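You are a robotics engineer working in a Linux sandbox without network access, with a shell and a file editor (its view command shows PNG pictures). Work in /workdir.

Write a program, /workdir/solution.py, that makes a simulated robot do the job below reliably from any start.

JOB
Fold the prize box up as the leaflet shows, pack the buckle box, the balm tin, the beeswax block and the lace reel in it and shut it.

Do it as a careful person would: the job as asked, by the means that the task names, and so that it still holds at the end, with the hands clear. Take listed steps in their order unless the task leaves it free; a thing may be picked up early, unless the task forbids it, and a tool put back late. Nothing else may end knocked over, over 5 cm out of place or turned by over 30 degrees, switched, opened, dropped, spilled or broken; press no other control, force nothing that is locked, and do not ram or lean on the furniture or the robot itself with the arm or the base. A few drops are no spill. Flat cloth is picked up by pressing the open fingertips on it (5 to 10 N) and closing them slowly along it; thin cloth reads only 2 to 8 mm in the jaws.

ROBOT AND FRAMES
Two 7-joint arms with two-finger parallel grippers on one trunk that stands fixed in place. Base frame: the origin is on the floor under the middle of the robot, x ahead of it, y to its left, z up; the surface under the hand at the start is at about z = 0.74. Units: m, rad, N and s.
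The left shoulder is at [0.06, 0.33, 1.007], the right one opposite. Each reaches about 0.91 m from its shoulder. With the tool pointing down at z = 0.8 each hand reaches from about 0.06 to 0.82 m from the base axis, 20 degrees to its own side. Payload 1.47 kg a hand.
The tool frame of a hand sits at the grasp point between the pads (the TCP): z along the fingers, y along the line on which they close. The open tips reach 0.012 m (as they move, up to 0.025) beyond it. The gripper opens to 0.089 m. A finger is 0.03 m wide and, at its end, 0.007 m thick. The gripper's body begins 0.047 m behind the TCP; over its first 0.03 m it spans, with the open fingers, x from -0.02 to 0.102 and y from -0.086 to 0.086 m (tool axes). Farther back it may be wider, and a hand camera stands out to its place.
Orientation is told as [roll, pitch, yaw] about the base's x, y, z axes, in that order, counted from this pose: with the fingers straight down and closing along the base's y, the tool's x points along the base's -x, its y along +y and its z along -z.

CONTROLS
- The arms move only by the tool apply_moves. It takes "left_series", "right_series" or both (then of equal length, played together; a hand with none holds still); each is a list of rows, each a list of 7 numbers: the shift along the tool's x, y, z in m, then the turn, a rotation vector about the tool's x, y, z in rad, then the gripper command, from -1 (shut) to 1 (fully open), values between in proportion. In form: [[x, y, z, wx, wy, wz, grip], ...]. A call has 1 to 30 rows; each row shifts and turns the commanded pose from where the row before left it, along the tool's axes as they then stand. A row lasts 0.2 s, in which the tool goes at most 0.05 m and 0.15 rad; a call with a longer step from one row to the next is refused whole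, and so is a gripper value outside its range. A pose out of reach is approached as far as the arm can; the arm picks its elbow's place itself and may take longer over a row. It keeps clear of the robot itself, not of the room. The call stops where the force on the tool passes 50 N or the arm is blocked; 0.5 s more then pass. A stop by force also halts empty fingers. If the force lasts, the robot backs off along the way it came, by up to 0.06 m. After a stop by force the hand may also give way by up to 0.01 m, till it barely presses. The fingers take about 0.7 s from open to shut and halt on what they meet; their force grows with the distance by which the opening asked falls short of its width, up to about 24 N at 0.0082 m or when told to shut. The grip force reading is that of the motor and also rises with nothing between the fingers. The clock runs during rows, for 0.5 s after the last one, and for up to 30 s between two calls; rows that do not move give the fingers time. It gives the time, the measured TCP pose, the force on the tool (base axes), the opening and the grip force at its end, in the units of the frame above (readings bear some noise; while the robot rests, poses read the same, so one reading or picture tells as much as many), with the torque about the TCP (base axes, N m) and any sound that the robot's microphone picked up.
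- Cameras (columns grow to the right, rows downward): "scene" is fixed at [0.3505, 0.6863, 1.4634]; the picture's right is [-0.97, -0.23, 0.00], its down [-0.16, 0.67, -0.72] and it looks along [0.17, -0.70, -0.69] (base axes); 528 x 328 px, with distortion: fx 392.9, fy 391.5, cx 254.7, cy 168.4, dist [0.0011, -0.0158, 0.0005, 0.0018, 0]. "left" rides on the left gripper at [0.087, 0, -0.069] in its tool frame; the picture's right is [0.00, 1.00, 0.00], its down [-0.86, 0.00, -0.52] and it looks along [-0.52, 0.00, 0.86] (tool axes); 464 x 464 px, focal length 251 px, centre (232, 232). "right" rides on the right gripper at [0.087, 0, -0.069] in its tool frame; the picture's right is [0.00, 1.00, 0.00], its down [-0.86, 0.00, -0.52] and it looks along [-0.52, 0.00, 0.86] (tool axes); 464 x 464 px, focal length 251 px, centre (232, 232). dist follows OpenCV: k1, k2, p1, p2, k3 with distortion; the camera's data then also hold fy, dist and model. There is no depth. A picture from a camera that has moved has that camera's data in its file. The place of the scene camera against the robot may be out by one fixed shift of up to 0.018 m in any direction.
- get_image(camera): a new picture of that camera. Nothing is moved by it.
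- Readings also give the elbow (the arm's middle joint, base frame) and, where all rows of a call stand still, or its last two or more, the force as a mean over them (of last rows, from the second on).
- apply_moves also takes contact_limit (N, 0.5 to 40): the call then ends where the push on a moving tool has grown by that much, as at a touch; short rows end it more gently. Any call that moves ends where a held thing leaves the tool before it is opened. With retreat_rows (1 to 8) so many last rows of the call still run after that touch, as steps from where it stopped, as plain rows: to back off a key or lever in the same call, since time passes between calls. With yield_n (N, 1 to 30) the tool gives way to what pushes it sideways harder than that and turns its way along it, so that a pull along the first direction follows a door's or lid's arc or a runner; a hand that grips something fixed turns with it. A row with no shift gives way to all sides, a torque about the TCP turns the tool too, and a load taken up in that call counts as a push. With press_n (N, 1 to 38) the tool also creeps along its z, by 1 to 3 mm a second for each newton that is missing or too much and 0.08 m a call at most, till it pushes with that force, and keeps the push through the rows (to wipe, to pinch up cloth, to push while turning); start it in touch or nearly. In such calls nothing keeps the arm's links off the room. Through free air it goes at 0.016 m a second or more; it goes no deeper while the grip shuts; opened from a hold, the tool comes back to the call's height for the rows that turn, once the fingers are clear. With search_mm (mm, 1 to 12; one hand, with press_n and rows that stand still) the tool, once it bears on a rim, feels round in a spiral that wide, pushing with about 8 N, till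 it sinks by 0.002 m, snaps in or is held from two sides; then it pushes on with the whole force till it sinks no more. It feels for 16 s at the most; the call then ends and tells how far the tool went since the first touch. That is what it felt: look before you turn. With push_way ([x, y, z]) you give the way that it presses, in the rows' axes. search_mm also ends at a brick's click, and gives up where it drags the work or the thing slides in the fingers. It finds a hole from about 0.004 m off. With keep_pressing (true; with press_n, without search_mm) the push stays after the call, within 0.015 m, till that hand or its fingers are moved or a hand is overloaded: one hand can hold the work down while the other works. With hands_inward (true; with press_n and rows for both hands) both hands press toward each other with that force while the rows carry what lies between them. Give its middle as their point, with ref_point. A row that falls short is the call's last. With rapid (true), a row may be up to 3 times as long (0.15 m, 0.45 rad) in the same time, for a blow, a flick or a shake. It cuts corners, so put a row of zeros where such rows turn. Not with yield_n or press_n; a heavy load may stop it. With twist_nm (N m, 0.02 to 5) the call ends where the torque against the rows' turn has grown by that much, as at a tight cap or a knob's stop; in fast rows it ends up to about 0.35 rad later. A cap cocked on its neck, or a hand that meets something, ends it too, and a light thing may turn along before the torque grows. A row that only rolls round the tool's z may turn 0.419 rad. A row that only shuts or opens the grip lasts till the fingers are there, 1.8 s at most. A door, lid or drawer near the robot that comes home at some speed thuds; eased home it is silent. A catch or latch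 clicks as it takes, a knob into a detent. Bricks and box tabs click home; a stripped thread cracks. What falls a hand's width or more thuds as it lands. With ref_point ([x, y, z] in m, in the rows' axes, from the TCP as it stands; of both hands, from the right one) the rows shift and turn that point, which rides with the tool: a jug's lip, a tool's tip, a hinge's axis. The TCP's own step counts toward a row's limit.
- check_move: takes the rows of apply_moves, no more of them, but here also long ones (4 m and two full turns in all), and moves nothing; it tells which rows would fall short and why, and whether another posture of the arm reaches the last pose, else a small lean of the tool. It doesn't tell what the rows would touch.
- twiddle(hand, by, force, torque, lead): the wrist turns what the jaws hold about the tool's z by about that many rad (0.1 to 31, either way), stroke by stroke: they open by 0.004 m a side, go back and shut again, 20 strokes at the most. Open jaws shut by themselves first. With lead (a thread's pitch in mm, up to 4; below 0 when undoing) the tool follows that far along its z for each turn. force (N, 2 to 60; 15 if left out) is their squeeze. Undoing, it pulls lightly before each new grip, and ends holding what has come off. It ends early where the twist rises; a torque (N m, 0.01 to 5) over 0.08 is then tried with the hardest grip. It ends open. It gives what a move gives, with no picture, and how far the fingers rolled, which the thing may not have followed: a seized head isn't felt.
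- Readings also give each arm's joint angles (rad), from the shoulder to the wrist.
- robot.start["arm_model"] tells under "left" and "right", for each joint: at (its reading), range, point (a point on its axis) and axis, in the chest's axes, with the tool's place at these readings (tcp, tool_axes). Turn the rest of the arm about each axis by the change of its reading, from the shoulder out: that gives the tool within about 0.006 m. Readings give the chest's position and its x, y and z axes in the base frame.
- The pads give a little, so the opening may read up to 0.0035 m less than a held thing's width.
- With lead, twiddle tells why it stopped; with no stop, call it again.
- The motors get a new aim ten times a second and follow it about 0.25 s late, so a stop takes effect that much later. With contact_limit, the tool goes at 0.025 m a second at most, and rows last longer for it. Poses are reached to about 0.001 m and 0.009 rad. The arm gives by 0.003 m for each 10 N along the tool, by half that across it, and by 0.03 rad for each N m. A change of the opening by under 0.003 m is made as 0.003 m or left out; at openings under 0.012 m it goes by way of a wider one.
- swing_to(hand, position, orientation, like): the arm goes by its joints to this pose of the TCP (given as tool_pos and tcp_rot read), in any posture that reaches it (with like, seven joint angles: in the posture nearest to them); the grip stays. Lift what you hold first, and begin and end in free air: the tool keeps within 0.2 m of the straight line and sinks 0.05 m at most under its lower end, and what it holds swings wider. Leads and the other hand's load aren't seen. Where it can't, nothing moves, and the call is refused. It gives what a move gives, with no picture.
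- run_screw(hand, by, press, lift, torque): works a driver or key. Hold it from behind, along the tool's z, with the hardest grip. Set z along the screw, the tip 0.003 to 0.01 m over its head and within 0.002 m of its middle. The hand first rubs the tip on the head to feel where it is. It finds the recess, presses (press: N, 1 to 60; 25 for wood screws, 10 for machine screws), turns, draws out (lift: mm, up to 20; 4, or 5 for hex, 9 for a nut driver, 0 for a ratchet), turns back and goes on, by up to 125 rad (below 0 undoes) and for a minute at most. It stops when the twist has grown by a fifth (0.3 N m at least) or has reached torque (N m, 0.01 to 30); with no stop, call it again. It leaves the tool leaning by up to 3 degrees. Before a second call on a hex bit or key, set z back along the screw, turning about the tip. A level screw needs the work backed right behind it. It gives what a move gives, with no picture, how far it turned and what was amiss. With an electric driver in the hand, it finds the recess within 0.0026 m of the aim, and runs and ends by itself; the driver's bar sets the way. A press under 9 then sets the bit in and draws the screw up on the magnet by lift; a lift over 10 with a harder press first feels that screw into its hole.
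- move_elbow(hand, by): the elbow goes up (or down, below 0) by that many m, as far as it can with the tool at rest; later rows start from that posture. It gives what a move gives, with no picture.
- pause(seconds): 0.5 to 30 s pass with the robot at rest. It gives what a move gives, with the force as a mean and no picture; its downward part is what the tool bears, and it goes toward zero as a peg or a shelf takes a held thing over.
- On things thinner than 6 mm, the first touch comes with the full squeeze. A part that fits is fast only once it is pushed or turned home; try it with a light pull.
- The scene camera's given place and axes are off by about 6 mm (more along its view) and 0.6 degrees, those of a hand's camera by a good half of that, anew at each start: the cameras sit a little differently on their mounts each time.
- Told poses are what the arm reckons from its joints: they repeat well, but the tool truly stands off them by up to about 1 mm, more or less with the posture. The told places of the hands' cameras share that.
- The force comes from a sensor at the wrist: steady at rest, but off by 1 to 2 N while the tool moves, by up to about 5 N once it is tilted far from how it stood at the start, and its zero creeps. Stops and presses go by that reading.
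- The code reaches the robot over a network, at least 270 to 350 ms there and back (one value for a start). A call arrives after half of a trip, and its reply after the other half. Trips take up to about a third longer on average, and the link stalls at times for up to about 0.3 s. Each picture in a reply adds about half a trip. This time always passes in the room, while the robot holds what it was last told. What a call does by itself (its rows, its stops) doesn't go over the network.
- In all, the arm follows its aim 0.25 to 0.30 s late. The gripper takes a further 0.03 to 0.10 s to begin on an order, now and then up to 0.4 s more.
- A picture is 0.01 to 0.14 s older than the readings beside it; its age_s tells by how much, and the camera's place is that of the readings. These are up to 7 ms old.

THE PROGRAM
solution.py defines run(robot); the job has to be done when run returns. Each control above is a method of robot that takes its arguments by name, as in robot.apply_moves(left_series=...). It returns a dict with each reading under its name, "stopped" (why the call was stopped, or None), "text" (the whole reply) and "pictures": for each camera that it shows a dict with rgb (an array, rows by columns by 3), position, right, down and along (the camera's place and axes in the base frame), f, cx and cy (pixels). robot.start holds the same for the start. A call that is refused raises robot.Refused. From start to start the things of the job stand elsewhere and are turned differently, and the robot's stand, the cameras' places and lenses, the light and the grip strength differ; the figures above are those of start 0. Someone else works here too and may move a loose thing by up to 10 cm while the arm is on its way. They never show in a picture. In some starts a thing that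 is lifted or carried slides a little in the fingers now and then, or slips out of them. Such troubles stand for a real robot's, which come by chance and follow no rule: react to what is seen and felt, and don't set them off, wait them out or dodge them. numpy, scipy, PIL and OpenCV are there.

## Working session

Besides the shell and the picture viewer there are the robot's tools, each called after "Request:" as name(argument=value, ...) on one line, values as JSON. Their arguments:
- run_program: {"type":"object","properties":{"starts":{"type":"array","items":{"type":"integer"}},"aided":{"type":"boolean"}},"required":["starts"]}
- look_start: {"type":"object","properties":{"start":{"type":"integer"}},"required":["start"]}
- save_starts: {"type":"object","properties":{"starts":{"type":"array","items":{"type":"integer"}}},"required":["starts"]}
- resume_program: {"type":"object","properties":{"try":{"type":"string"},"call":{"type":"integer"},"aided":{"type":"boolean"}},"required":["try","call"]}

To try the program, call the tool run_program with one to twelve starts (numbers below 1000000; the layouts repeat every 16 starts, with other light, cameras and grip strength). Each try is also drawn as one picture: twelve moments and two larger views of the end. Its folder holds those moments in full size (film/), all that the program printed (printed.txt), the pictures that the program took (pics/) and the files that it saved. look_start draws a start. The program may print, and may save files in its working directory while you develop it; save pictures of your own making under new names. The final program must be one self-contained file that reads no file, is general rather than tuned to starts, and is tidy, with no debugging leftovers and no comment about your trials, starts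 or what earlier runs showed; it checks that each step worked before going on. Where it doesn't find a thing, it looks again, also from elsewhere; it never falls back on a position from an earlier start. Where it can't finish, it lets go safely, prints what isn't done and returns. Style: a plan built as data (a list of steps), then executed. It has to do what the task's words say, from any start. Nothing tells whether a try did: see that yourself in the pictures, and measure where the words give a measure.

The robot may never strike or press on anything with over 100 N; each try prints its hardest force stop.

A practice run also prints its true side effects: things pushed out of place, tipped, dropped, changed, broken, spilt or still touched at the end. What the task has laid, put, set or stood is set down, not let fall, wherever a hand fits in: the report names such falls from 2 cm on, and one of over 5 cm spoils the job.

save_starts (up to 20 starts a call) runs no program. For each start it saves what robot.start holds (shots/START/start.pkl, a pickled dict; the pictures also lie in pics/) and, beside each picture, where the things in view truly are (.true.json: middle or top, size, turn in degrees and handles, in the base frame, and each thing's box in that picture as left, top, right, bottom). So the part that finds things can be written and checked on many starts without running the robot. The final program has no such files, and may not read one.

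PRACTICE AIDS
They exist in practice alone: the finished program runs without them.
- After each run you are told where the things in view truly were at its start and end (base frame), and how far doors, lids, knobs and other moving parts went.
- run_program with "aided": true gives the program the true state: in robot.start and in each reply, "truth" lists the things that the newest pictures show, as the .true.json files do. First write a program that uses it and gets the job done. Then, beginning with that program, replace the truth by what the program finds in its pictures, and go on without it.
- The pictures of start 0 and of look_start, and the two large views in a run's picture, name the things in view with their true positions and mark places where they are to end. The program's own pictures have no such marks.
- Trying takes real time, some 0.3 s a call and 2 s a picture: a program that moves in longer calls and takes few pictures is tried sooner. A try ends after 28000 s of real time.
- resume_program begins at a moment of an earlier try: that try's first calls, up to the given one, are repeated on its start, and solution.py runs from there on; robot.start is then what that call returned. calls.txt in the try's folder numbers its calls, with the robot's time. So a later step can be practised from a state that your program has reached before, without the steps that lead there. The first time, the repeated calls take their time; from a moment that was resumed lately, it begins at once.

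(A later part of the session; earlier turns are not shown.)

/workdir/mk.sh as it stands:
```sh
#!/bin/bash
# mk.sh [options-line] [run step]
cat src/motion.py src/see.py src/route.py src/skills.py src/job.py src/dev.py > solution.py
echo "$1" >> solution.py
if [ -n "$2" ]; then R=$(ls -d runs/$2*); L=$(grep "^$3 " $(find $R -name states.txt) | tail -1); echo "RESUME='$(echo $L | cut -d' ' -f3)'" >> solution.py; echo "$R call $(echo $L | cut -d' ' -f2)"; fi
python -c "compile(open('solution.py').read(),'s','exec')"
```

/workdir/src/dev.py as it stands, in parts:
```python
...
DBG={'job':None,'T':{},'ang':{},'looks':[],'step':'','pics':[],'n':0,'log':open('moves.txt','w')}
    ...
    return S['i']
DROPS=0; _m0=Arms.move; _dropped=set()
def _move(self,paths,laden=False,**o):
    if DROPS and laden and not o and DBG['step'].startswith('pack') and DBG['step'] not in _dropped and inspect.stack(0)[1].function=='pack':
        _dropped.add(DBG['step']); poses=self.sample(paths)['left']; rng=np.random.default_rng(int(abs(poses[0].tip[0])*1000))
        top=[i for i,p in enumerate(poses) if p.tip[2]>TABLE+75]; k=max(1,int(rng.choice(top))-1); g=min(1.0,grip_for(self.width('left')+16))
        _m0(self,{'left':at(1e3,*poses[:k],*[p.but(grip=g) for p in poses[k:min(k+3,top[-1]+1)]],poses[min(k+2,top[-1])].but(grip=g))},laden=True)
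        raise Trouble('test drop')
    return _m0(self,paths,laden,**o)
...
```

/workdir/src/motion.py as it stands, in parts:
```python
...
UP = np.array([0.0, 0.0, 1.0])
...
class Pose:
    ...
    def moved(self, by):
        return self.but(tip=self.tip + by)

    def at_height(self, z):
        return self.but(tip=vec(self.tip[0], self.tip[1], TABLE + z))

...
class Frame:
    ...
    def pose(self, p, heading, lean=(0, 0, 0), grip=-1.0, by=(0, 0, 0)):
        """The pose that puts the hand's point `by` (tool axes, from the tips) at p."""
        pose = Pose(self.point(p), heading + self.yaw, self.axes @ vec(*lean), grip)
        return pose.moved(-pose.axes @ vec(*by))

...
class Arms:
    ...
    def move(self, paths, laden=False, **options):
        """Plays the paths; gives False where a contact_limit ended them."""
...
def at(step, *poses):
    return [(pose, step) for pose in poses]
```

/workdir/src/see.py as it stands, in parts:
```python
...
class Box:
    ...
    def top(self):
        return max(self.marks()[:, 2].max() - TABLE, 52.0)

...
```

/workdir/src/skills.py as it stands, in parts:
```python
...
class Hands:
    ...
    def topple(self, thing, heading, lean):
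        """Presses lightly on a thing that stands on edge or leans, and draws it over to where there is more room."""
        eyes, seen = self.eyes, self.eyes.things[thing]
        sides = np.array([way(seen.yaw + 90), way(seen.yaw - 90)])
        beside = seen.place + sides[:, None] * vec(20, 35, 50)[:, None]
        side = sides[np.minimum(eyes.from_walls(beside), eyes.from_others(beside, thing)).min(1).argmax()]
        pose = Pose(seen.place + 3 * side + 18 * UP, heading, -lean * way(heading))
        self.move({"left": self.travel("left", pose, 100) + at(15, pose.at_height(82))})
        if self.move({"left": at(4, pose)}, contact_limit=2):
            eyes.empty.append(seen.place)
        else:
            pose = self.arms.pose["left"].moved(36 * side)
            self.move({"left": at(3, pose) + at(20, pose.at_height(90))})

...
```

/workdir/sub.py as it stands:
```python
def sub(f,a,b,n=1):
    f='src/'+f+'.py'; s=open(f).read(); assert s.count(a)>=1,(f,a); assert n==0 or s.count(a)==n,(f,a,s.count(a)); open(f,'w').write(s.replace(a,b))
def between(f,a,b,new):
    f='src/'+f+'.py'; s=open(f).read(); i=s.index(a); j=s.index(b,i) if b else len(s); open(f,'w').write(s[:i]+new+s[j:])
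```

Request:
resume_program(try="067_start74", call=412, aided=true)

```text
start 74: the program ran to its end; ended at 1248 s after 77 calls; force stops 0; side effects: pz wax was dropped, not set down; beeswax block was let fall 8 cm into its place; picture: runs/069_start74/film.png
truly, at the start (base frame, m): prize box middle [0.48, -0.256, 0.741], turned -134.0 degrees; buckle box middle [0.504, 0.136, 0.762], turned -96.0 degrees; prize box inside top [0.482, -0.257, 0.743], turned -134.0 degrees; balm tin middle [0.394, 0.147, 0.762], turned -96.0 degrees; beeswax block middle [0.384, 0.047, 0.761], turned -96.0 degrees; lace reel middle [0.494, 0.036, 0.762], turned -96.0 degrees; small prize board middle [0.449, 0.091, 0.746], turned -96.0 degrees; prize box right side middle [0.399, -0.339, 0.741], turned to 0.0 degrees (shut 90.0, open 0.0); prize box right back ear middle [0.472, -0.41, 0.741], turned to 0.0 degrees (shut 90.0, open 0.0); prize box back wall middle [0.553, -0.327, 0.741], turned to -0.0 degrees (shut 90.0, open 0.0); prize box right front ear middle [0.326, -0.268, 0.741], turned to -0.0 degrees (shut 90.0, open 0.0); prize box front wall middle [0.408, -0.186, 0.741], turned to -0.0 degrees (shut 90.0, open 0.0); prize box wall top middle [0.388, -0.166, 0.741], turned to -0.0 degrees (shut 90.0, open 0.0); prize box left side middle [0.561, -0.173, 0.741], turned to 0.0 degrees (shut 90.0, open 0.0); prize box inner wall middle [0.368, -0.147, 0.741], turned to -0.0 degrees (shut 90.0, open 0.0); prize box right lid wing middle [0.55, -0.472, 0.741], turned to 0.0 degrees (shut 90.0, open 0.0)
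truly, at the end (base frame, m): prize box middle [0.401, -0.186, 0.741], turned -180.0 degrees; buckle box middle [0.439, -0.16, 0.753], turned -180.0 degrees; prize box inside top [0.401, -0.187, 0.743], turned -180.0 degrees; balm tin middle [0.444, -0.219, 0.753], turned -46.0 degrees; beeswax block middle [0.363, -0.215, 0.752], turned 0.0 degrees; lace reel middle [0.36, -0.16, 0.753], turned 23.0 degrees; prize box right lid wing middle [0.316, -0.352, 0.829], turned to 94.4 degrees (shut 90.0, open 0.0); prize box lid flap middle [0.401, -0.411, 0.873], turned to 73.4 degrees (shut 90.0, open 0.0); prize box right back ear middle [0.337, -0.261, 0.766], turned to 84.6 degrees (shut 90.0, open 0.0); prize box lid middle [0.401, -0.36, 0.812], turned to -0.3 degrees (shut 90.0, open 0.0); prize box right side middle [0.309, -0.186, 0.766], turned to 89.2 degrees (shut 90.0, open 0.0); small prize board middle [0.46, 0.08, 0.746], turned -96.0 degrees; prize box back wall middle [0.401, -0.282, 0.756], turned to 36.0 degrees (shut 90.0, open 0.0); prize box left lid wing middle [0.487, -0.352, 0.829], turned to 93.3 degrees (shut 90.0, open 0.0); prize box wall top middle [0.401, -0.112, 0.791], turned to 89.0 degrees (shut 90.0, open 0.0); prize box left back ear middle [0.466, -0.261, 0.766], turned to 84.8 degrees (shut 90.0, open 0.0)
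truly, parts that move: prize box right side turns from 90 (shut) to 0 (open) degrees: 0 at the start, 0 to 155.3 on the way, 89.2 at the end; prize box right back ear turns from 90 (shut) to 0 (open) degrees: 0 at the start, -60.8 to 144.2 on the way, 84.6 at the end; prize box back wall turns from 90 (shut) to 0 (open) degrees: -0 at the start, -0.2 to 89.3 on the way, 36 at the end; prize box right front ear turns from 90 (shut) to 0 (open) degrees: -0 at the start, -60.8 to 144.6 on the way, 89.6 at the end; prize box front wall turns from 90 (shut) to 0 (open) degrees: -0 at the start, -0 to 90.7 on the way, 89.4 at the end; prize box wall top turns from 90 (shut) to 0 (open) degrees: -0 at the start, -0 to 98.1 on the way, 89 at the end; prize box left side turns from 90 (shut) to 0 (open) degrees: 0 at the start, 0 to 154.7 on the way, 89.4 at the end; prize box inner wall turns from 90 (shut) to 0 (open) degrees: -0 at the start, -0 to 101 on the way, 90.2 at the end
pack the lace reel: the lace reel did not lie flat
pack the lace reel: the lace reel did not lie flat
pack the lace reel: the lace reel did not lie flat
pack the lace reel: the lace reel did not lie flat
pack the lace reel: the lace reel did not lie flat
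```

```bash
cd /workdir; grep -v " go t\|withdraw\|unwind" runs/068_start72/moves.txt | head -22 | cut -c1-170; echo; grep -v " go t\|withdraw\|unwind\|let_go\| look" runs/069_start74/moves.txt | cut -c1-150
```

```text
308 let_go t=792.1 L(-35,-26,90) e1 w81 R(14,310,200) e0 box(5,3) 2/0 RS=89 LS=89 RFE=90 LFE=90 LBE=85 FW=89 WT=89 IW=90 BW=35 FL=73 
  look 313 t=814 [ 491.  -53. -180.] s=0.98/1017 err(1.2,1.0,-0.6) RBE=84/85 LBE=84/85 BW=35/35 FL=73/73 RW=94/93 LW=91/92
[11] pack the buckle box (call 313) q31,-9,-21,126,-3,62,101 q15,-17,18,134,-3,51,35
    true buckle box [-46. -33.  26.] tilt 90 yaw -5
316 topple t=824.8 L(-47,-29,82) e0 box(-1,-1) 1/0 
317 topple t=827.8 L(-48,-28,48) e30 box(-1,-1) 1/0 stopped in row 11 (left hand): touch
318 topple t=831.7 L(-43,7,89) e1 box(-1,-1) 1/0 
319 let_go t=833.4 L(-43,7,90) e0 R(13,310,200) e0 box(-1,-1) 1/0 
  look 325 t=857 [ 491.  -53. -180.] s=0.97/1065 err(1.1,1.0,-0.6)
    true buckle box [-46. -33.  26.] tilt 90 yaw -5
328 topple t=868.0 L(-47,-28,82) e1 box(-1,-1) 1/0 
329 topple t=870.9 L(-47,-28,48) e30 lF(-0,1,1) box(-1,-1) 1/0 stopped in row 11 (left hand): touch
330 topple t=874.8 L(-43,8,90) e0 box(-1,-1) 1/0 
331 let_go t=876.5 L(-44,8,90) e0 R(13,310,200) e0 box(-1,-1) 1/0 
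  look 336 t=899 [ 491.  -53. -180.] s=0.98/1073 err(1.0,1.1,-0.6)
    true buckle box [-46. -33.  26.] tilt 90 yaw -5
339 topple t=909.1 L(-47,-28,82) e1 box(-1,-1) 1/0 
340 topple t=912.0 L(-47,-28,48) e30 box(-1,-1) 1/0 stopped in row 10 (left hand): touch
341 topple t=915.9 L(-44,7,90) e1 box(-1,-1) 1/0 
342 let_go t=917.5 L(-44,8,91) e1 R(13,310,200) e0 box(-1,-1) 1/0 
  look 347 t=940 [ 492.  -53. -180.] s=0.97/1090 err(0.5,1.2,-0.7)
    true buckle box [-46. -33.  26.] tilt 90 yaw -5

[14] pack the lace reel (call 407) q44,-13,-12,131,-3,62,93 q8,-51,11,157,6,61,13
    true lace reel [ -84. -128.   24.] tilt 90 yaw 169
410 topple t=1047.5 L(-86,-132,81) e1 box(1,1) 0/0 
411 topple t=1050.6 L(-86,-132,47) e29 box(1,1) 0/0 stopped in row 11 (left hand): touch
412 topple t=1054.6 L(-92,-167,90) e1 box(1,1) 0/0 
    true lace reel [ -85. -130.   24.] tilt 90 yaw 169
421 topple t=1083.0 L(-87,-134,81) e1 box(1,1) -0/0 
422 topple t=1086.0 L(-88,-133,47) e29 box(1,1) -0/0 stopped in row 11 (left hand): touch
423 topple t=1089.8 L(-94,-169,90) e1 box(1,1) -0/0 
    true lace reel [ -86. -133.   24.] tilt 90 yaw 169
433 topple t=1120.2 L(-87,-137,81) e2 box(1,1) -0/0 
434 topple t=1123.2 L(-87,-136,47) e29 box(1,1) -0/0 stopped in row 11 (left hand): touch
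435 topple t=1127.0 L(-94,-173,90) e1 box(1,1) -0/0 
    true lace reel [ -86. -133.   24.] tilt 90 yaw 169
444 topple t=1155.4 L(-88,-137,82) e0 box(1,1) -0/0 
445 topple t=1158.4 L(-89,-137,47) e29 box(1,1) -0/0 stopped in row 11 (left hand): touch
446 topple t=1162.4 L(-96,-173,90) e1 box(1,1) -0/0 
    true lace reel [ -86. -135.   24.] tilt 90 yaw 169
455 topple t=1190.9 L(-88,-140,82) e1 box(1,1) 0/0 
456 topple t=1193.9 L(-88,-139,47) e29 box(1,1) 0/0 stopped in row 11 (left hand): touch
457 topple t=1198.0 L(-95,-175,90) e0 box(1,1) 0/0 
    true lace reel [ -90. -148.   18.] tilt 20 yaw 163
467 pick t=1227.8 L(-91,-149,80) e0 w89 box(1,1) 0/0 
    felt 4.2 8.0 405.0 0.0 48.0 72.0
469 pick t=1230.7 L(-91,-150,40) e0 w73 box(1,1) 0/0 
470 pick t=1232.8 L(-91,-150,10) e0 w73 box(1,1) 0/0 
    felt 99.0
472 pick t=1235.4 L(-91,-150,10) e0 w50 lF(0,0,2) box(1,1) 0/0 
473 pack t=1238.5 L(44,-24,35) e1 w49 box(1,1) 0/0 
474 pack t=1240.8 L(43,-25,15) e17 w49 box(1,1) 0/0 stopped in row 7 (left hand): touch
475 pack t=1242.2 L(43,-25,15) e17 w49 box(1,1) 0/0 stopped in row 2 (left hand): touch
476 pack t=1244.7 L(44,-25,90) e0 w56 box(1,1) 0/0 
```

```bash
cd /workdir && cat > ed.py <<'E'
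from sub import *
sub('skills',"""            pose = self.arms.pose["left"].moved(36 * side)
            self.move({"left": at(3, pose) + at(20, pose.at_height(90))})""","""            top = self.arms.pose["left"].moved(-3 * UP)
            over = top.moved(36 * side - 4 * UP)
            self.move({"left": at(2, top) + at(3, over) + at(20, over.at_height(90))})""")
sub('dev',"DBG['step'] not in _dropped and","_dropped.count(DBG['step'])<DROPS and")
sub('dev',"_dropped=set()","_dropped=[]"); sub('dev',"_dropped.add(","_dropped.append(")
sub('dev',"k=max(1,int(rng.choice(top))-1)","k=max(1,int(rng.choice(top[-4:] if rng.random()<.6 else top))-1)")
E
python ed.py; bash mk.sh "DROPS=2"; cp -r src old/src_070
```

```text
(no output)
```

Request:
run_program(starts=[73,84,85,86,87,88,89,90,91,92,94,95], aided=true)

```text
start 73: the program ran to its end; ended at 1383 s after 531 calls; force stops 0; side effects: pz buckle was dropped, not set down; buckle box was let fall 7 cm into its place; picture: runs/070_start73/film.png
truly, at the start (base frame, m): prize box middle [0.541, -0.157, 0.741], turned 159.0 degrees; buckle box middle [0.742, 0.161, 0.762], turned 126.0 degrees; prize box inside top [0.541, -0.159, 0.743], turned 159.0 degrees; balm tin middle [0.831, 0.226, 0.762], turned 126.0 degrees; beeswax block middle [0.772, 0.307, 0.761], turned 126.0 degrees; lace reel middle [0.683, 0.242, 0.762], turned 126.0 degrees; prize box right back ear middle [0.397, -0.211, 0.741], turned to 0.0 degrees (shut 90.0, open 0.0); prize box right side middle [0.432, -0.117, 0.741], turned to 0.0 degrees (shut 90.0, open 0.0); prize box back wall middle [0.505, -0.252, 0.741], turned to -0.0 degrees (shut 90.0, open 0.0); prize box right lid wing middle [0.372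, -0.308, 0.741], turned to 0.0 degrees (shut 90.0, open 0.0); prize box right front ear middle [0.469, -0.021, 0.741], turned to -0.0 degrees (shut 90.0, open 0.0); prize box lid middle [0.472, -0.342, 0.741], turned to -0.0 degrees (shut 90.0, open 0.0); prize box front wall middle [0.577, -0.063, 0.741], turned to -0.0 degrees (shut 90.0, open 0.0); prize box wall top middle [0.587, -0.037, 0.741], turned to -0.0 degrees (shut 90.0, open 0.0); prize box left back ear middle [0.614, -0.293, 0.741], turned to 0.0 degrees (shut 90.0, open 0.0); prize box left side middle [0.65, -0.198, 0.741], turned to 0.0 degrees (shut 90.0, open 0.0)
truly, at the end (base frame, m): prize box middle [0.498, -0.115, 0.741], turned 179.0 degrees; lace reel middle [0.455, -0.09, 0.753], turned 157.0 degrees; prize box back wall middle [0.497, -0.193, 0.766], turned to 87.2 degrees (shut 90.0, open 0.0); prize box lid middle [0.498, -0.122, 0.794], turned to 90.2 degrees (shut 90.0, open 0.0); prize box left side middle [0.59, -0.116, 0.766], turned to 89.2 degrees (shut 90.0, open 0.0); prize box right lid wing middle [0.413, -0.117, 0.775], turned to 94.0 degrees (shut 90.0, open 0.0); prize box right side middle [0.407, -0.114, 0.766], turned to 89.8 degrees (shut 90.0, open 0.0); prize box wall top middle [0.499, -0.041, 0.791], turned to 89.3 degrees (shut 90.0, open 0.0); prize box front wall middle [0.499, -0.038, 0.766], turned to 89.4 degrees (shut 90.0, open 0.0); small prize board middle [0.753, 0.231, 0.746], turned 126.0 degrees
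truly, parts that move: prize box right back ear turns from 90 (shut) to 0 (open) degrees: 0 at the start, -62.9 to 148.6 on the way, 89.4 at the end; prize box right side turns from 90 (shut) to 0 (open) degrees: 0 at the start, 0 to 155.9 on the way, 89.8 at the end; prize box back wall turns from 90 (shut) to 0 (open) degrees: -0 at the start, -0.5 to 90.5 on the way, 87.2 at the end; prize box right lid wing turns from 90 (shut) to 0 (open) degrees: 0 at the start, 0 to 157 on the way, 94 at the end; prize box right front ear turns from 90 (shut) to 0 (open) degrees: -0 at the start, -62.9 to 143.9 on the way, 89.6 at the end; prize box lid turns from 90 (shut) to 0 (open) degrees: -0 at the start, -2.5 to 90.3 on the way, 90.2 at the end; prize box front wall turns from 90 (shut) to 0 (open) degrees: -0 at the start, -0 to 90.7 on the way, 89.4 at the end; prize box wall top turns from 90 (shut) to 0 (open) degrees: -0 at the start, -0.7 to 98 on the way, 89.3 at the end
pack the buckle box: test drop
pack the buckle box: test drop
pack the balm tin: test drop
pack the balm tin: test drop
pack the beeswax block: test drop
pack the beeswax block: test drop
pack the lace reel: test drop
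pack the lace reel: test drop
  look 528 t=1373 [ 498. -115. -181.] s=0.80/2127 err(0.3,0.4,0.4) LBE=83/89 BW=76/87 LID=96/90 FL=76/89

start 84: the program ran to its end; ended at 1276 s after 495 calls; force stops 0; side effects: balm tin was let fall 3 cm into its place; picture: runs/070_start84/film.png
truly, at the start (base frame, m): prize box middle [0.524, -0.051, 0.741], turned -161.0 degrees; buckle box middle [0.614, 0.404, 0.762], turned -39.0 degrees; prize box inside top [0.524, -0.052, 0.743], turned -161.0 degrees; balm tin middle [0.546, 0.318, 0.762], turned -39.0 degrees; beeswax block middle [0.624, 0.255, 0.761], turned -39.0 degrees; lace reel middle [0.693, 0.341, 0.762], turned -39.0 degrees; prize box back wall middle [0.556, -0.146, 0.741], turned to -0.0 degrees (shut 90.0, open 0.0); prize box right side middle [0.414, -0.088, 0.741], turned to 0.0 degrees (shut 90.0, open 0.0); prize box left side middle [0.634, -0.013, 0.741], turned to 0.0 degrees (shut 90.0, open 0.0); prize box front wall middle [0.491, 0.045, 0.741], turned to -0.0 degrees (shut 90.0, open 0.0); prize box right back ear middle [0.447, -0.184, 0.741], turned to 0.0 degrees (shut 90.0, open 0.0); prize box left back ear middle [0.666, -0.108, 0.741], turned to 0.0 degrees (shut 90.0, open 0.0); prize box wall top middle [0.482, 0.072, 0.741], turned to -0.0 degrees (shut 90.0, open 0.0); prize box lid middle [0.588, -0.237, 0.741], turned to 0.0 degrees (shut 90.0, open 0.0); prize box right front ear middle [0.381, 0.009, 0.741], turned to -0.0 degrees (shut 90.0, open 0.0); prize box left front ear middle [0.6, 0.084, 0.741], turned to -0.0 degrees (shut 90.0, open 0.0)
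truly, at the end (base frame, m): prize box middle [0.492, -0.024, 0.741], turned 180.0 degrees; buckle box middle [0.526, 0.003, 0.753], turned 0.0 degrees; prize box inside top [0.492, -0.026, 0.743], turned 180.0 degrees; balm tin middle [0.576, 0.028, 0.801], turned 78.0 degrees; beeswax block middle [0.624, 0.255, 0.761], turned -39.0 degrees; lace reel middle [0.693, 0.341, 0.762], turned -39.0 degrees; prize box lid flap middle [0.492, -0.25, 0.872], turned to 74.0 degrees (shut 90.0, open 0.0); prize box lid middle [0.492, -0.199, 0.812], turned to -0.4 degrees (shut 90.0, open 0.0); prize box right lid wing middle [0.404, -0.19, 0.829], turned to 89.2 degrees (shut 90.0, open 0.0); prize box left lid wing middle [0.578, -0.19, 0.829], turned to 90.3 degrees (shut 90.0, open 0.0); small prize board middle [0.622, 0.333, 0.746], turned -39.0 degrees; prize box wall top middle [0.492, 0.05, 0.791], turned to 88.5 degrees (shut 90.0, open 0.0); prize box back wall middle [0.492, -0.12, 0.756], turned to 35.9 degrees (shut 90.0, open 0.0); prize box front wall middle [0.492, 0.053, 0.766], turned to 89.4 degrees (shut 90.0, open 0.0); prize box right back ear middle [0.427, -0.1, 0.766], turned to 84.6 degrees (shut 90.0, open 0.0); prize box left back ear middle [0.556, -0.099, 0.766], turned to 85.8 degrees (shut 90.0, open 0.0)
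truly, parts that move: prize box back wall turns from 90 (shut) to 0 (open) degrees: -0 at the start, -0.2 to 89.4 on the way, 35.9 at the end; prize box right side turns from 90 (shut) to 0 (open) degrees: 0 at the start, 0 to 150.8 on the way, 89.2 at the end; prize box left side turns from 90 (shut) to 0 (open) degrees: 0 at the start, 0 to 155.1 on the way, 90 at the end; prize box front wall turns from 90 (shut) to 0 (open) degrees: -0 at the start, -0 to 90.7 on the way, 89.4 at the end; prize box right back ear turns from 90 (shut) to 0 (open) degrees: 0 at the start, -45.2 to 143.6 on the way, 84.6 at the end; prize box left back ear turns from 90 (shut) to 0 (open) degrees: 0 at the start, -60 to 147.2 on the way, 85.8 at the end; prize box wall top turns from 90 (shut) to 0 (open) degrees: -0 at the start, -0.1 to 98.1 on the way, 88.5 at the end; prize box lid turns from 90 (shut) to 0 (open) degrees: 0 at the start, -3 to 0.1 on the way, -0.4 at the end
   ! fold 557.0 stopped in row 3 (right hand): the held thing left the tool; the commanded pose is now the measured one
   ! fold 643.9 stopped in row 4 (left hand): the held thing left the tool; the commanded pose is now the measured one
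pack the buckle box: test drop
pack the buckle box: test drop
pack the balm tin: test drop
pack the balm tin: the balm tin has been moved
pack the balm tin: test drop
pack the balm tin: the balm tin is not where it was seen
pack the balm tin: the balm tin is not where it was seen
pack the balm tin: the balm tin is not where it was seen
pack the balm tin: the balm tin is not where it was seen
pack the balm tin: the balm tin is not where it was seen
Not done: pack the balm tin; pack the beeswax block; pack the lace reel; shut the lid

start 85: the program ran to its end; ended at 1311 s after 507 calls; force stops 0; side effects: pz wax was dropped, not set down; beeswax block was let fall 7 cm into its place; picture: runs/070_start85/film.png
truly, at the start (base frame, m): prize box middle [0.469, -0.157, 0.741], turned -111.0 degrees; buckle box middle [0.633, 0.221, 0.762], turned -136.0 degrees; prize box inside top [0.47, -0.157, 0.743], turned -111.0 degrees; balm tin middle [0.556, 0.3, 0.762], turned -136.0 degrees; beeswax block middle [0.484, 0.23, 0.761], turned -136.0 degrees; lace reel middle [0.561, 0.151, 0.762], turned -136.0 degrees; prize box front wall middle [0.374, -0.121, 0.741], turned to -0.0 degrees (shut 90.0, open 0.0); prize box left side middle [0.509, -0.048, 0.741], turned to 0.0 degrees (shut 90.0, open 0.0); prize box wall top middle [0.348, -0.111, 0.741], turned to -0.0 degrees (shut 90.0, open 0.0); prize box left front ear middle [0.414, -0.012, 0.741], turned to -0.0 degrees (shut 90.0, open 0.0); prize box inner wall middle [0.322, -0.101, 0.741], turned to -0.0 degrees (shut 90.0, open 0.0); prize box back wall middle [0.563, -0.192, 0.741], turned to -0.0 degrees (shut 90.0, open 0.0); prize box right side middle [0.428, -0.265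, 0.741], turned to 0.0 degrees (shut 90.0, open 0.0); prize box left back ear middle [0.604, -0.084, 0.741], turned to 0.0 degrees (shut 90.0, open 0.0); small prize board middle [0.562, 0.222, 0.746], turned -136.0 degrees; prize box right front ear middle [0.332, -0.229, 0.741], turned to -0.0 degrees (shut 90.0, open 0.0)
truly, at the end (base frame, m): prize box middle [0.366, -0.122, 0.741], turned 180.0 degrees; balm tin middle [0.408, -0.16, 0.753], turned -44.0 degrees; lace reel middle [0.323, -0.098, 0.753], turned 135.0 degrees; prize box left back ear middle [0.43, -0.196, 0.766], turned to 89.4 degrees (shut 90.0, open 0.0); prize box back wall middle [0.365, -0.2, 0.766], turned to 87.2 degrees (shut 90.0, open 0.0); prize box lid middle [0.366, -0.129, 0.795], turned to 89.5 degrees (shut 90.0, open 0.0); prize box left side middle [0.458, -0.123, 0.766], turned to 89.2 degrees (shut 90.0, open 0.0); prize box right lid wing middle [0.28, -0.125, 0.776], turned to 93.9 degrees (shut 90.0, open 0.0); prize box right side middle [0.274, -0.121, 0.766], turned to 89.4 degrees (shut 90.0, open 0.0); prize box wall top middle [0.367, -0.048, 0.791], turned to 89.2 degrees (shut 90.0, open 0.0); small prize board middle [0.562, 0.222, 0.746], turned -136.0 degrees; prize box front wall middle [0.367, -0.045, 0.766], turned to 89.4 degrees (shut 90.0, open 0.0)
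truly, parts that move: prize box front wall turns from 90 (shut) to 0 (open) degrees: -0 at the start, -0 to 90.7 on the way, 89.4 at the end; prize box left side turns from 90 (shut) to 0 (open) degrees: 0 at the start, 0 to 154.3 on the way, 89.2 at the end; prize box wall top turns from 90 (shut) to 0 (open) degrees: -0 at the start, -0 to 98.1 on the way, 89.2 at the end; prize box left front ear turns from 90 (shut) to 0 (open) degrees: -0 at the start, -57.6 to 142 on the way, 89.6 at the end; prize box inner wall turns from 90 (shut) to 0 (open) degrees: -0 at the start, -0.1 to 100.1 on the way, 90 at the end; prize box back wall turns from 90 (shut) to 0 (open) degrees: -0 at the start, -0.1 to 90.5 on the way, 87.2 at the end; prize box right side turns from 90 (shut) to 0 (open) degrees: 0 at the start, 0 to 154.4 on the way, 89.4 at the end; prize box left back ear turns from 90 (shut) to 0 (open) degrees: 0 at the start, -57.6 to 143.4 on the way, 89.4 at the end
pack the buckle box: test drop
pack the buckle box: test drop
pack the balm tin: test drop
pack the balm tin: test drop
pack the beeswax block: test drop
pack the beeswax block: test drop
pack the beeswax block: the fingers met something on their way down
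pack the lace reel: test drop
pack the lace reel: test drop

start 86: the program ran to its end; ended at 1437 s after 563 calls; force stops 0; side effects: none; picture: runs/070_start86/film.png
truly, at the start (base frame, m): prize box middle [0.367, -0.329, 0.741], turned -153.0 degrees; buckle box middle [0.571, 0.062, 0.762], turned -118.0 degrees; prize box inside top [0.368, -0.33, 0.743], turned -153.0 degrees; balm tin middle [0.474, 0.114, 0.762], turned -118.0 degrees; beeswax block middle [0.427, 0.026, 0.761], turned -118.0 degrees; lace reel middle [0.524, -0.026, 0.762], turned -118.0 degrees; prize box back wall middle [0.414, -0.418, 0.741], turned to -0.0 degrees (shut 90.0, open 0.0); prize box left back ear middle [0.516, -0.365, 0.741], turned to 0.0 degrees (shut 90.0, open 0.0); prize box left side middle [0.47, -0.275, 0.741], turned to 0.0 degrees (shut 90.0, open 0.0); prize box right back ear middle [0.31, -0.471, 0.741], turned to 0.0 degrees (shut 90.0, open 0.0); prize box lid middle [0.458, -0.504, 0.741], turned to 0.0 degrees (shut 90.0, open 0.0); prize box right side middle [0.264, -0.382, 0.741], turned to 0.0 degrees (shut 90.0, open 0.0); prize box front wall middle [0.321, -0.239, 0.741], turned to -0.0 degrees (shut 90.0, open 0.0); prize box left lid wing middle [0.553, -0.458, 0.741], turned to 0.0 degrees (shut 90.0, open 0.0); prize box left front ear middle [0.423, -0.184, 0.741], turned to -0.0 degrees (shut 90.0, open 0.0); prize box wall top middle [0.308, -0.214, 0.741], turned to -0.0 degrees (shut 90.0, open 0.0)
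truly, at the end (base frame, m): prize box middle [0.402, -0.194, 0.741], turned 164.0 degrees; buckle box middle [0.441, -0.182, 0.753], turned -16.0 degrees; prize box inside top [0.401, -0.196, 0.743], turned 164.0 degrees; balm tin middle [0.434, -0.236, 0.753], turned -35.0 degrees; beeswax block middle [0.426, 0.027, 0.761], turned -118.0 degrees; lace reel middle [0.524, -0.026, 0.762], turned -118.0 degrees; prize box lid flap middle [0.338, -0.411, 0.873], turned to 74.4 degrees (shut 90.0, open 0.0); prize box left lid wing middle [0.437, -0.378, 0.829], turned to 92.2 degrees (shut 90.0, open 0.0); prize box lid middle [0.352, -0.362, 0.812], turned to -0.4 degrees (shut 90.0, open 0.0); small prize board middle [0.503, 0.042, 0.746], turned -118.0 degrees; prize box right lid wing middle [0.272, -0.329, 0.829], turned to 92.8 degrees (shut 90.0, open 0.0); prize box wall top middle [0.422, -0.124, 0.791], turned to 87.4 degrees (shut 90.0, open 0.0); prize box left back ear middle [0.442, -0.285, 0.766], turned to 85.4 degrees (shut 90.0, open 0.0); prize box back wall middle [0.374, -0.287, 0.756], turned to 36.0 degrees (shut 90.0, open 0.0); prize box inner wall middle [0.421, -0.127, 0.767], turned to 91.8 degrees (shut 90.0, open 0.0); prize box right back ear middle [0.318, -0.249, 0.766], turned to 84.5 degrees (shut 90.0, open 0.0)
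truly, parts that move: prize box back wall turns from 90 (shut) to 0 (open) degrees: -0 at the start, -0 to 89.3 on the way, 36 at the end; prize box left back ear turns from 90 (shut) to 0 (open) degrees: 0 at the start, -54.3 to 146.9 on the way, 85.4 at the end; prize box left side turns from 90 (shut) to 0 (open) degrees: 0 at the start, 0 to 153.3 on the way, 89.7 at the end; prize box right back ear turns from 90 (shut) to 0 (open) degrees: 0 at the start, -59.2 to 141.3 on the way, 84.5 at the end; prize box lid turns from 90 (shut) to 0 (open) degrees: 0 at the start, -2 to 0 on the way, -0.4 at the end; prize box right side turns from 90 (shut) to 0 (open) degrees: 0 at the start, 0 to 154.8 on the way, 89.1 at the end; prize box front wall turns from 90 (shut) to 0 (open) degrees: -0 at the start, -0 to 90.6 on the way, 89.4 at the end; prize box left lid wing turns from 90 (shut) to 0 (open) degrees: 0 at the start, 0 to 154.3 on the way, 92.2 at the end
pack the buckle box: test drop
pack the buckle box: test drop
pack the balm tin: test drop
pack the balm tin: test drop
pack the balm tin: the balm tin is not between the fingers
pack the balm tin: the balm tin is not between the fingers
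pack the balm tin: the balm tin is not between the fingers
pack the balm tin: the balm tin is not between the fingers
pack the beeswax block: the beeswax block has been moved
pack the beeswax block: the beeswax block has been moved
pack the beeswax block: the beeswax block has been moved
pack the beeswax block: the beeswax block has been moved
pack the beeswax block: the beeswax block has been moved
pack the beeswax block: the beeswax block has been moved
pack the beeswax block: the beeswax block has been moved
pack the beeswax block: the beeswax block has been moved
Not done: pack the beeswax block; pack the lace reel; shut the lid

start 87: the program ran to its end; ended at 1172 s after 465 calls; force stops 0; side effects: balm tin was let fall 4 cm into its place; picture: runs/070_start87/film.png
truly, at the start (base frame, m): prize box middle [0.453, -0.13, 0.741], turned -95.0 degrees; buckle box middle [0.713, 0.156, 0.762], turned -164.0 degrees; prize box inside top [0.455, -0.131, 0.743], turned -95.0 degrees; balm tin middle [0.683, 0.262, 0.762], turned -164.0 degrees; beeswax block middle [0.587, 0.235, 0.761], turned -164.0 degrees; lace reel middle [0.616, 0.129, 0.762], turned -164.0 degrees; small prize board middle [0.651, 0.19, 0.746], turned -164.0 degrees; prize box front wall middle [0.353, -0.121, 0.741], turned to -0.0 degrees (shut 90.0, open 0.0); prize box left side middle [0.464, -0.015, 0.741], turned to 0.0 degrees (shut 90.0, open 0.0); prize box back wall middle [0.554, -0.14, 0.741], turned to -0.0 degrees (shut 90.0, open 0.0); prize box wall top middle [0.325, -0.119, 0.741], turned to -0.0 degrees (shut 90.0, open 0.0); prize box right side middle [0.443, -0.246, 0.741], turned to 0.0 degrees (shut 90.0, open 0.0); prize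 box left front ear middle [0.362, -0.006, 0.741], turned to -0.0 degrees (shut 90.0, open 0.0); prize box left back ear middle [0.564, -0.024, 0.741], turned to 0.0 degrees (shut 90.0, open 0.0); prize box inner wall middle [0.297, -0.116, 0.741], turned to -0.0 degrees (shut 90.0, open 0.0); prize box right front ear middle [0.341, -0.237, 0.741], turned to -0.0 degrees (shut 90.0, open 0.0)
truly, at the end (base frame, m): prize box middle [0.428, -0.143, 0.741], turned 180.0 degrees; buckle box middle [0.465, -0.117, 0.753], turned 180.0 degrees; prize box inside top [0.428, -0.145, 0.743], turned 180.0 degrees; balm tin middle [0.504, -0.117, 0.789], turned -131.0 degrees; beeswax block middle [0.587, 0.235, 0.761], turned -164.0 degrees; lace reel middle [0.616, 0.129, 0.762], turned -164.0 degrees; prize box lid flap middle [0.428, -0.364, 0.877], turned to 74.1 degrees (shut 90.0, open 0.0); prize box lid middle [0.428, -0.316, 0.814], turned to 2.5 degrees (shut 90.0, open 0.0); prize box left lid wing middle [0.514, -0.307, 0.831], turned to 93.3 degrees (shut 90.0, open 0.0); prize box right lid wing middle [0.342, -0.307, 0.831], turned to 93.3 degrees (shut 90.0, open 0.0); prize box wall top middle [0.428, -0.07, 0.791], turned to 87.3 degrees (shut 90.0, open 0.0); prize box back wall middle [0.428, -0.24, 0.756], turned to 35.6 degrees (shut 90.0, open 0.0); prize box front wall middle [0.428, -0.066, 0.766], turned to 89.4 degrees (shut 90.0, open 0.0); prize box inner wall middle [0.428, -0.073, 0.767], turned to 91.8 degrees (shut 90.0, open 0.0); small prize board middle [0.651, 0.19, 0.746], turned -164.0 degrees; prize box left back ear middle [0.493, -0.219, 0.766], turned to 84.5 degrees (shut 90.0, open 0.0)
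truly, parts that move: prize box front wall turns from 90 (shut) to 0 (open) degrees: -0 at the start, -0 to 90.7 on the way, 89.4 at the end; prize box left side turns from 90 (shut) to 0 (open) degrees: 0 at the start, 0 to 154.2 on the way, 89.2 at the end; prize box back wall turns from 90 (shut) to 0 (open) degrees: -0 at the start, -0 to 89.2 on the way, 35.6 at the end; prize box wall top turns from 90 (shut) to 0 (open) degrees: -0 at the start, -0.4 to 98.3 on the way, 87.3 at the end; prize box right side turns from 90 (shut) to 0 (open) degrees: 0 at the start, 0 to 154.5 on the way, 89.1 at the end; prize box left front ear turns from 90 (shut) to 0 (open) degrees: -0 at the start, -57.3 to 145 on the way, 89.6 at the end; prize box left back ear turns from 90 (shut) to 0 (open) degrees: 0 at the start, -57.3 to 143.3 on the way, 84.5 at the end; prize box inner wall turns from 90 (shut) to 0 (open) degrees: -0 at the start, -0.9 to 100.8 on the way, 91.8 at the end
pack the buckle box: test drop
pack the buckle box: test drop
   ! pack 826.3 heard: thud
pack the balm tin: test drop
pack the balm tin: test drop
pack the balm tin: the balm tin is not between the fingers
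pack the balm tin: the balm tin is not between the fingers
pack the balm tin: the balm tin is not where it was seen
pack the balm tin: the balm tin is not where it was seen
pack the balm tin: the balm tin is not where it was seen
pack the balm tin: the balm tin is not where it was seen
Not done: pack the balm tin; pack the beeswax block; pack the lace reel; shut the lid

start 88: the program ran to its end; ended at 1467 s after 601 calls; force stops 0; side effects: pz balm was dropped, not set down; balm tin was let fall 7 cm into its place; picture: runs/070_start88/film.png
truly, at the start (base frame, m): prize box middle [0.566, -0.111, 0.741], turned -171.0 degrees; buckle box middle [0.703, 0.243, 0.762], turned -172.0 degrees; prize box inside top [0.566, -0.113, 0.743], turned -171.0 degrees; balm tin middle [0.688, 0.352, 0.762], turned -172.0 degrees; beeswax block middle [0.589, 0.338, 0.761], turned -172.0 degrees; lace reel middle [0.604, 0.229, 0.762], turned -172.0 degrees; prize box right front ear middle [0.436, -0.027, 0.741], turned to -0.0 degrees (shut 90.0, open 0.0); prize box right side middle [0.451, -0.129, 0.741], turned to 0.0 degrees (shut 90.0, open 0.0); prize box front wall middle [0.551, -0.011, 0.741], turned to -0.0 degrees (shut 90.0, open 0.0); prize box wall top middle [0.547, 0.017, 0.741], turned to -0.0 degrees (shut 90.0, open 0.0); prize box inner wall middle [0.542, 0.044, 0.741], turned to -0.0 degrees (shut 90.0, open 0.0); prize box right back ear middle [0.467, -0.228, 0.741], turned to 0.0 degrees (shut 90.0, open 0.0); small prize board middle [0.647, 0.285, 0.746], turned -172.0 degrees; prize box back wall middle [0.582, -0.211, 0.741], turned to -0.0 degrees (shut 90.0, open 0.0); prize box right lid wing middle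 [0.492, -0.325, 0.741], turned to 0.0 degrees (shut 90.0, open 0.0); prize box left front ear middle [0.665, 0.008, 0.741], turned to -0.0 degrees (shut 90.0, open 0.0)
truly, at the end (base frame, m): prize box middle [0.489, -0.057, 0.741], turned 178.0 degrees; buckle box middle [0.525, -0.032, 0.753], turned 177.0 degrees; prize box inside top [0.489, -0.058, 0.743], turned 178.0 degrees; balm tin middle [0.68, 0.149, 0.757], turned -115.0 degrees; beeswax block middle [0.589, 0.338, 0.761], turned -172.0 degrees; lace reel middle [0.604, 0.229, 0.762], turned -173.0 degrees; prize box lid flap middle [0.481, -0.282, 0.873], turned to 73.8 degrees (shut 90.0, open 0.0); prize box lid middle [0.483, -0.231, 0.812], turned to -0.4 degrees (shut 90.0, open 0.0); prize box left lid wing middle [0.569, -0.226, 0.829], turned to 92.9 degrees (shut 90.0, open 0.0); prize box right lid wing middle [0.398, -0.219, 0.829], turned to 94.0 degrees (shut 90.0, open 0.0); small prize board middle [0.647, 0.285, 0.746], turned -172.0 degrees; prize box wall top middle [0.492, 0.017, 0.791], turned to 89.3 degrees (shut 90.0, open 0.0); prize box back wall middle [0.486, -0.153, 0.756], turned to 36.1 degrees (shut 90.0, open 0.0); prize box front wall middle [0.492, 0.02, 0.766], turned to 89.4 degrees (shut 90.0, open 0.0); prize box left back ear middle [0.551, -0.135, 0.766], turned to 84.7 degrees (shut 90.0, open 0.0); prize box left side middle [0.581, -0.06, 0.766], turned to 89.2 degrees (shut 90.0, open 0.0)
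truly, parts that move: prize box right front ear turns from 90 (shut) to 0 (open) degrees: -0 at the start, -59.4 to 145 on the way, 89.6 at the end; prize box right side turns from 90 (shut) to 0 (open) degrees: 0 at the start, 0 to 154.8 on the way, 89.4 at the end; prize box front wall turns from 90 (shut) to 0 (open) degrees: -0 at the start, -0 to 90.7 on the way, 89.4 at the end; prize box wall top turns from 90 (shut) to 0 (open) degrees: -0 at the start, -0.2 to 98 on the way, 89.3 at the end; prize box inner wall turns from 90 (shut) to 0 (open) degrees: -0 at the start, -0.7 to 108.3 on the way, 89.9 at the end; prize box right back ear turns from 90 (shut) to 0 (open) degrees: 0 at the start, -59.3 to 146.4 on the way, 84.9 at the end; prize box back wall turns from 90 (shut) to 0 (open) degrees: -0 at the start, -0 to 89.3 on the way, 36.1 at the end; prize box right lid wing turns from 90 (shut) to 0 (open) degrees: 0 at the start, 0 to 157.2 on the way, 94 at the end
  look 18 t=40 [ 541.  -68. -117.] s=0.94/808 err(-5.6,2.6,-0.0)
  look 20 t=44 [ 543.  -68. -117.] s=0.93/1107 err(-6.4,4.7,-0.2)
  look 29 t=63 [514. -60. -96.] s=0.96/801 err(-5.3,3.1,0.6)
pack the buckle box: test drop
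pack the buckle box: test drop
pack the balm tin: test drop
pack the balm tin: the balm tin is not to be seen
pack the balm tin: the balm tin is not to be seen
pack the balm tin: the balm tin is not to be seen
pack the balm tin: the balm tin is not to be seen
pack the balm tin: the balm tin is not to be seen
pack the balm tin: the balm tin is not to be seen
pack the balm tin: the balm tin is not to be seen
Not done: pack the balm tin; pack the beeswax block; pack the lace reel; shut the lid

start 89: the program ran to its end; ended at 1317 s after 481 calls; force stops 0; side effects: balm tin was let fall 4 cm into its place; picture: runs/070_start89/film.png
truly, at the start (base frame, m): prize box middle [0.541, -0.157, 0.741], turned 159.0 degrees; buckle box middle [0.742, 0.161, 0.762], turned 126.0 degrees; prize box inside top [0.541, -0.159, 0.743], turned 159.0 degrees; balm tin middle [0.831, 0.226, 0.762], turned 126.0 degrees; beeswax block middle [0.772, 0.307, 0.761], turned 126.0 degrees; lace reel middle [0.683, 0.242, 0.762], turned 126.0 degrees; prize box right back ear middle [0.397, -0.211, 0.741], turned to 0.0 degrees (shut 90.0, open 0.0); prize box right side middle [0.432, -0.117, 0.741], turned to 0.0 degrees (shut 90.0, open 0.0); prize box back wall middle [0.505, -0.252, 0.741], turned to -0.0 degrees (shut 90.0, open 0.0); prize box right lid wing middle [0.372, -0.308, 0.741], turned to 0.0 degrees (shut 90.0, open 0.0); prize box right front ear middle [0.469, -0.021, 0.741], turned to -0.0 degrees (shut 90.0, open 0.0); prize box lid middle [0.472, -0.342, 0.741], turned to -0.0 degrees (shut 90.0, open 0.0); prize box front wall middle [0.577, -0.063, 0.741], turned to -0.0 degrees (shut 90.0, open 0.0); prize box wall top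 middle [0.587, -0.037, 0.741], turned to -0.0 degrees (shut 90.0, open 0.0); prize box left back ear middle [0.614, -0.293, 0.741], turned to 0.0 degrees (shut 90.0, open 0.0); prize box left side middle [0.65, -0.198, 0.741], turned to 0.0 degrees (shut 90.0, open 0.0)
truly, at the end (base frame, m): prize box middle [0.491, -0.093, 0.741], turned -178.0 degrees; buckle box middle [0.518, -0.066, 0.753], turned 2.0 degrees; prize box inside top [0.491, -0.094, 0.743], turned -178.0 degrees; balm tin middle [0.564, -0.057, 0.785], turned -163.0 degrees; beeswax block middle [0.772, 0.307, 0.761], turned 126.0 degrees; lace reel middle [0.683, 0.242, 0.762], turned 126.0 degrees; prize box lid flap middle [0.5, -0.329, 0.86], turned to 73.5 degrees (shut 90.0, open 0.0); prize box lid middle [0.498, -0.272, 0.804], turned to -1.6 degrees (shut 90.0, open 0.0); prize box right lid wing middle [0.411, -0.269, 0.822], turned to 91.6 degrees (shut 90.0, open 0.0); prize box left lid wing middle [0.583, -0.262, 0.822], turned to 94.0 degrees (shut 90.0, open 0.0); prize box wall top middle [0.488, -0.019, 0.791], turned to 89.2 degrees (shut 90.0, open 0.0); prize box back wall middle [0.495, -0.19, 0.755], turned to 32.2 degrees (shut 90.0, open 0.0); prize box front wall middle [0.488, -0.016, 0.766], turned to 89.4 degrees (shut 90.0, open 0.0); prize box right back ear middle [0.429, -0.171, 0.766], turned to 84.0 degrees (shut 90.0, open 0.0); prize box inner wall middle [0.488, -0.023, 0.766], turned to 89.9 degrees (shut 90.0, open 0.0); prize box left front ear middle [0.551, -0.017, 0.766], turned to 89.6 degrees (shut 90.0, open 0.0)
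truly, parts that move: prize box right back ear turns from 90 (shut) to 0 (open) degrees: 0 at the start, -57.7 to 145.2 on the way, 84 at the end; prize box right side turns from 90 (shut) to 0 (open) degrees: 0 at the start, 0 to 154.3 on the way, 89.2 at the end; prize box back wall turns from 90 (shut) to 0 (open) degrees: -0 at the start, -0.1 to 89.1 on the way, 32.2 at the end; prize box right lid wing turns from 90 (shut) to 0 (open) degrees: 0 at the start, 0 to 153.7 on the way, 91.6 at the end; prize box right front ear turns from 90 (shut) to 0 (open) degrees: -0 at the start, -57.7 to 138 on the way, 89.6 at the end; prize box lid turns from 90 (shut) to 0 (open) degrees: -0 at the start, -3.2 to -0 on the way, -1.6 at the end; prize box front wall turns from 90 (shut) to 0 (open) degrees: -0 at the start, -0 to 90.6 on the way, 89.4 at the end; prize box wall top turns from 90 (shut) to 0 (open) degrees: -0 at the start, -0.5 to 98.4 on the way, 89.2 at the end
  look 20 t=45 [ 529. -142. -150.] s=0.95/842 err(-2.7,-5.5,-0.1)
  look 33 t=74 [ 482. -149. -103.] s=0.58/861 err(2.0,-8.0,2.1)
  look 44 t=96 [ 477. -155.  -96.] s=0.85/852 err(-5.5,-4.4,0.1)
pack the buckle box: test drop
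pack the buckle box: test drop
pack the balm tin: test drop
pack the balm tin: the balm tin did not lie flat
pack the balm tin: test drop
pack the balm tin: the balm tin did not lie flat
pack the balm tin: the balm tin did not lie flat
pack the balm tin: the balm tin did not lie flat
pack the balm tin: the balm tin did not lie flat
pack the balm tin: the balm tin did not lie flat
Not done: pack the balm tin; pack the beeswax block; pack the lace reel; shut the lid

start 90: the program ran to its end; ended at 1246 s after 481 calls; force stops 1, the hardest at 50 N; side effects: pz balm was dropped, not set down; balm tin was let fall 6 cm into its place; picture: runs/070_start90/film.png
truly, at the start (base frame, m): prize box middle [0.48, -0.256, 0.741], turned -134.0 degrees; buckle box middle [0.504, 0.136, 0.762], turned -96.0 degrees; prize box inside top [0.482, -0.257, 0.743], turned -134.0 degrees; balm tin middle [0.394, 0.147, 0.762], turned -96.0 degrees; beeswax block middle [0.384, 0.047, 0.761], turned -96.0 degrees; lace reel middle [0.494, 0.036, 0.762], turned -96.0 degrees; prize box front wall middle [0.408, -0.186, 0.741], turned to -0.0 degrees (shut 90.0, open 0.0); prize box wall top middle [0.388, -0.166, 0.741], turned to -0.0 degrees (shut 90.0, open 0.0); prize box inner wall middle [0.368, -0.147, 0.741], turned to -0.0 degrees (shut 90.0, open 0.0); prize box right front ear middle [0.326, -0.268, 0.741], turned to -0.0 degrees (shut 90.0, open 0.0); prize box right side middle [0.399, -0.339, 0.741], turned to 0.0 degrees (shut 90.0, open 0.0); prize box left front ear middle [0.488, -0.102, 0.741], turned to -0.0 degrees (shut 90.0, open 0.0); small prize board middle [0.449, 0.091, 0.746], turned -96.0 degrees; prize box left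 side middle [0.561, -0.173, 0.741], turned to 0.0 degrees (shut 90.0, open 0.0); prize box back wall middle [0.553, -0.327, 0.741], turned to -0.0 degrees (shut 90.0, open 0.0); prize box right back ear middle [0.472, -0.41, 0.741], turned to 0.0 degrees (shut 90.0, open 0.0)
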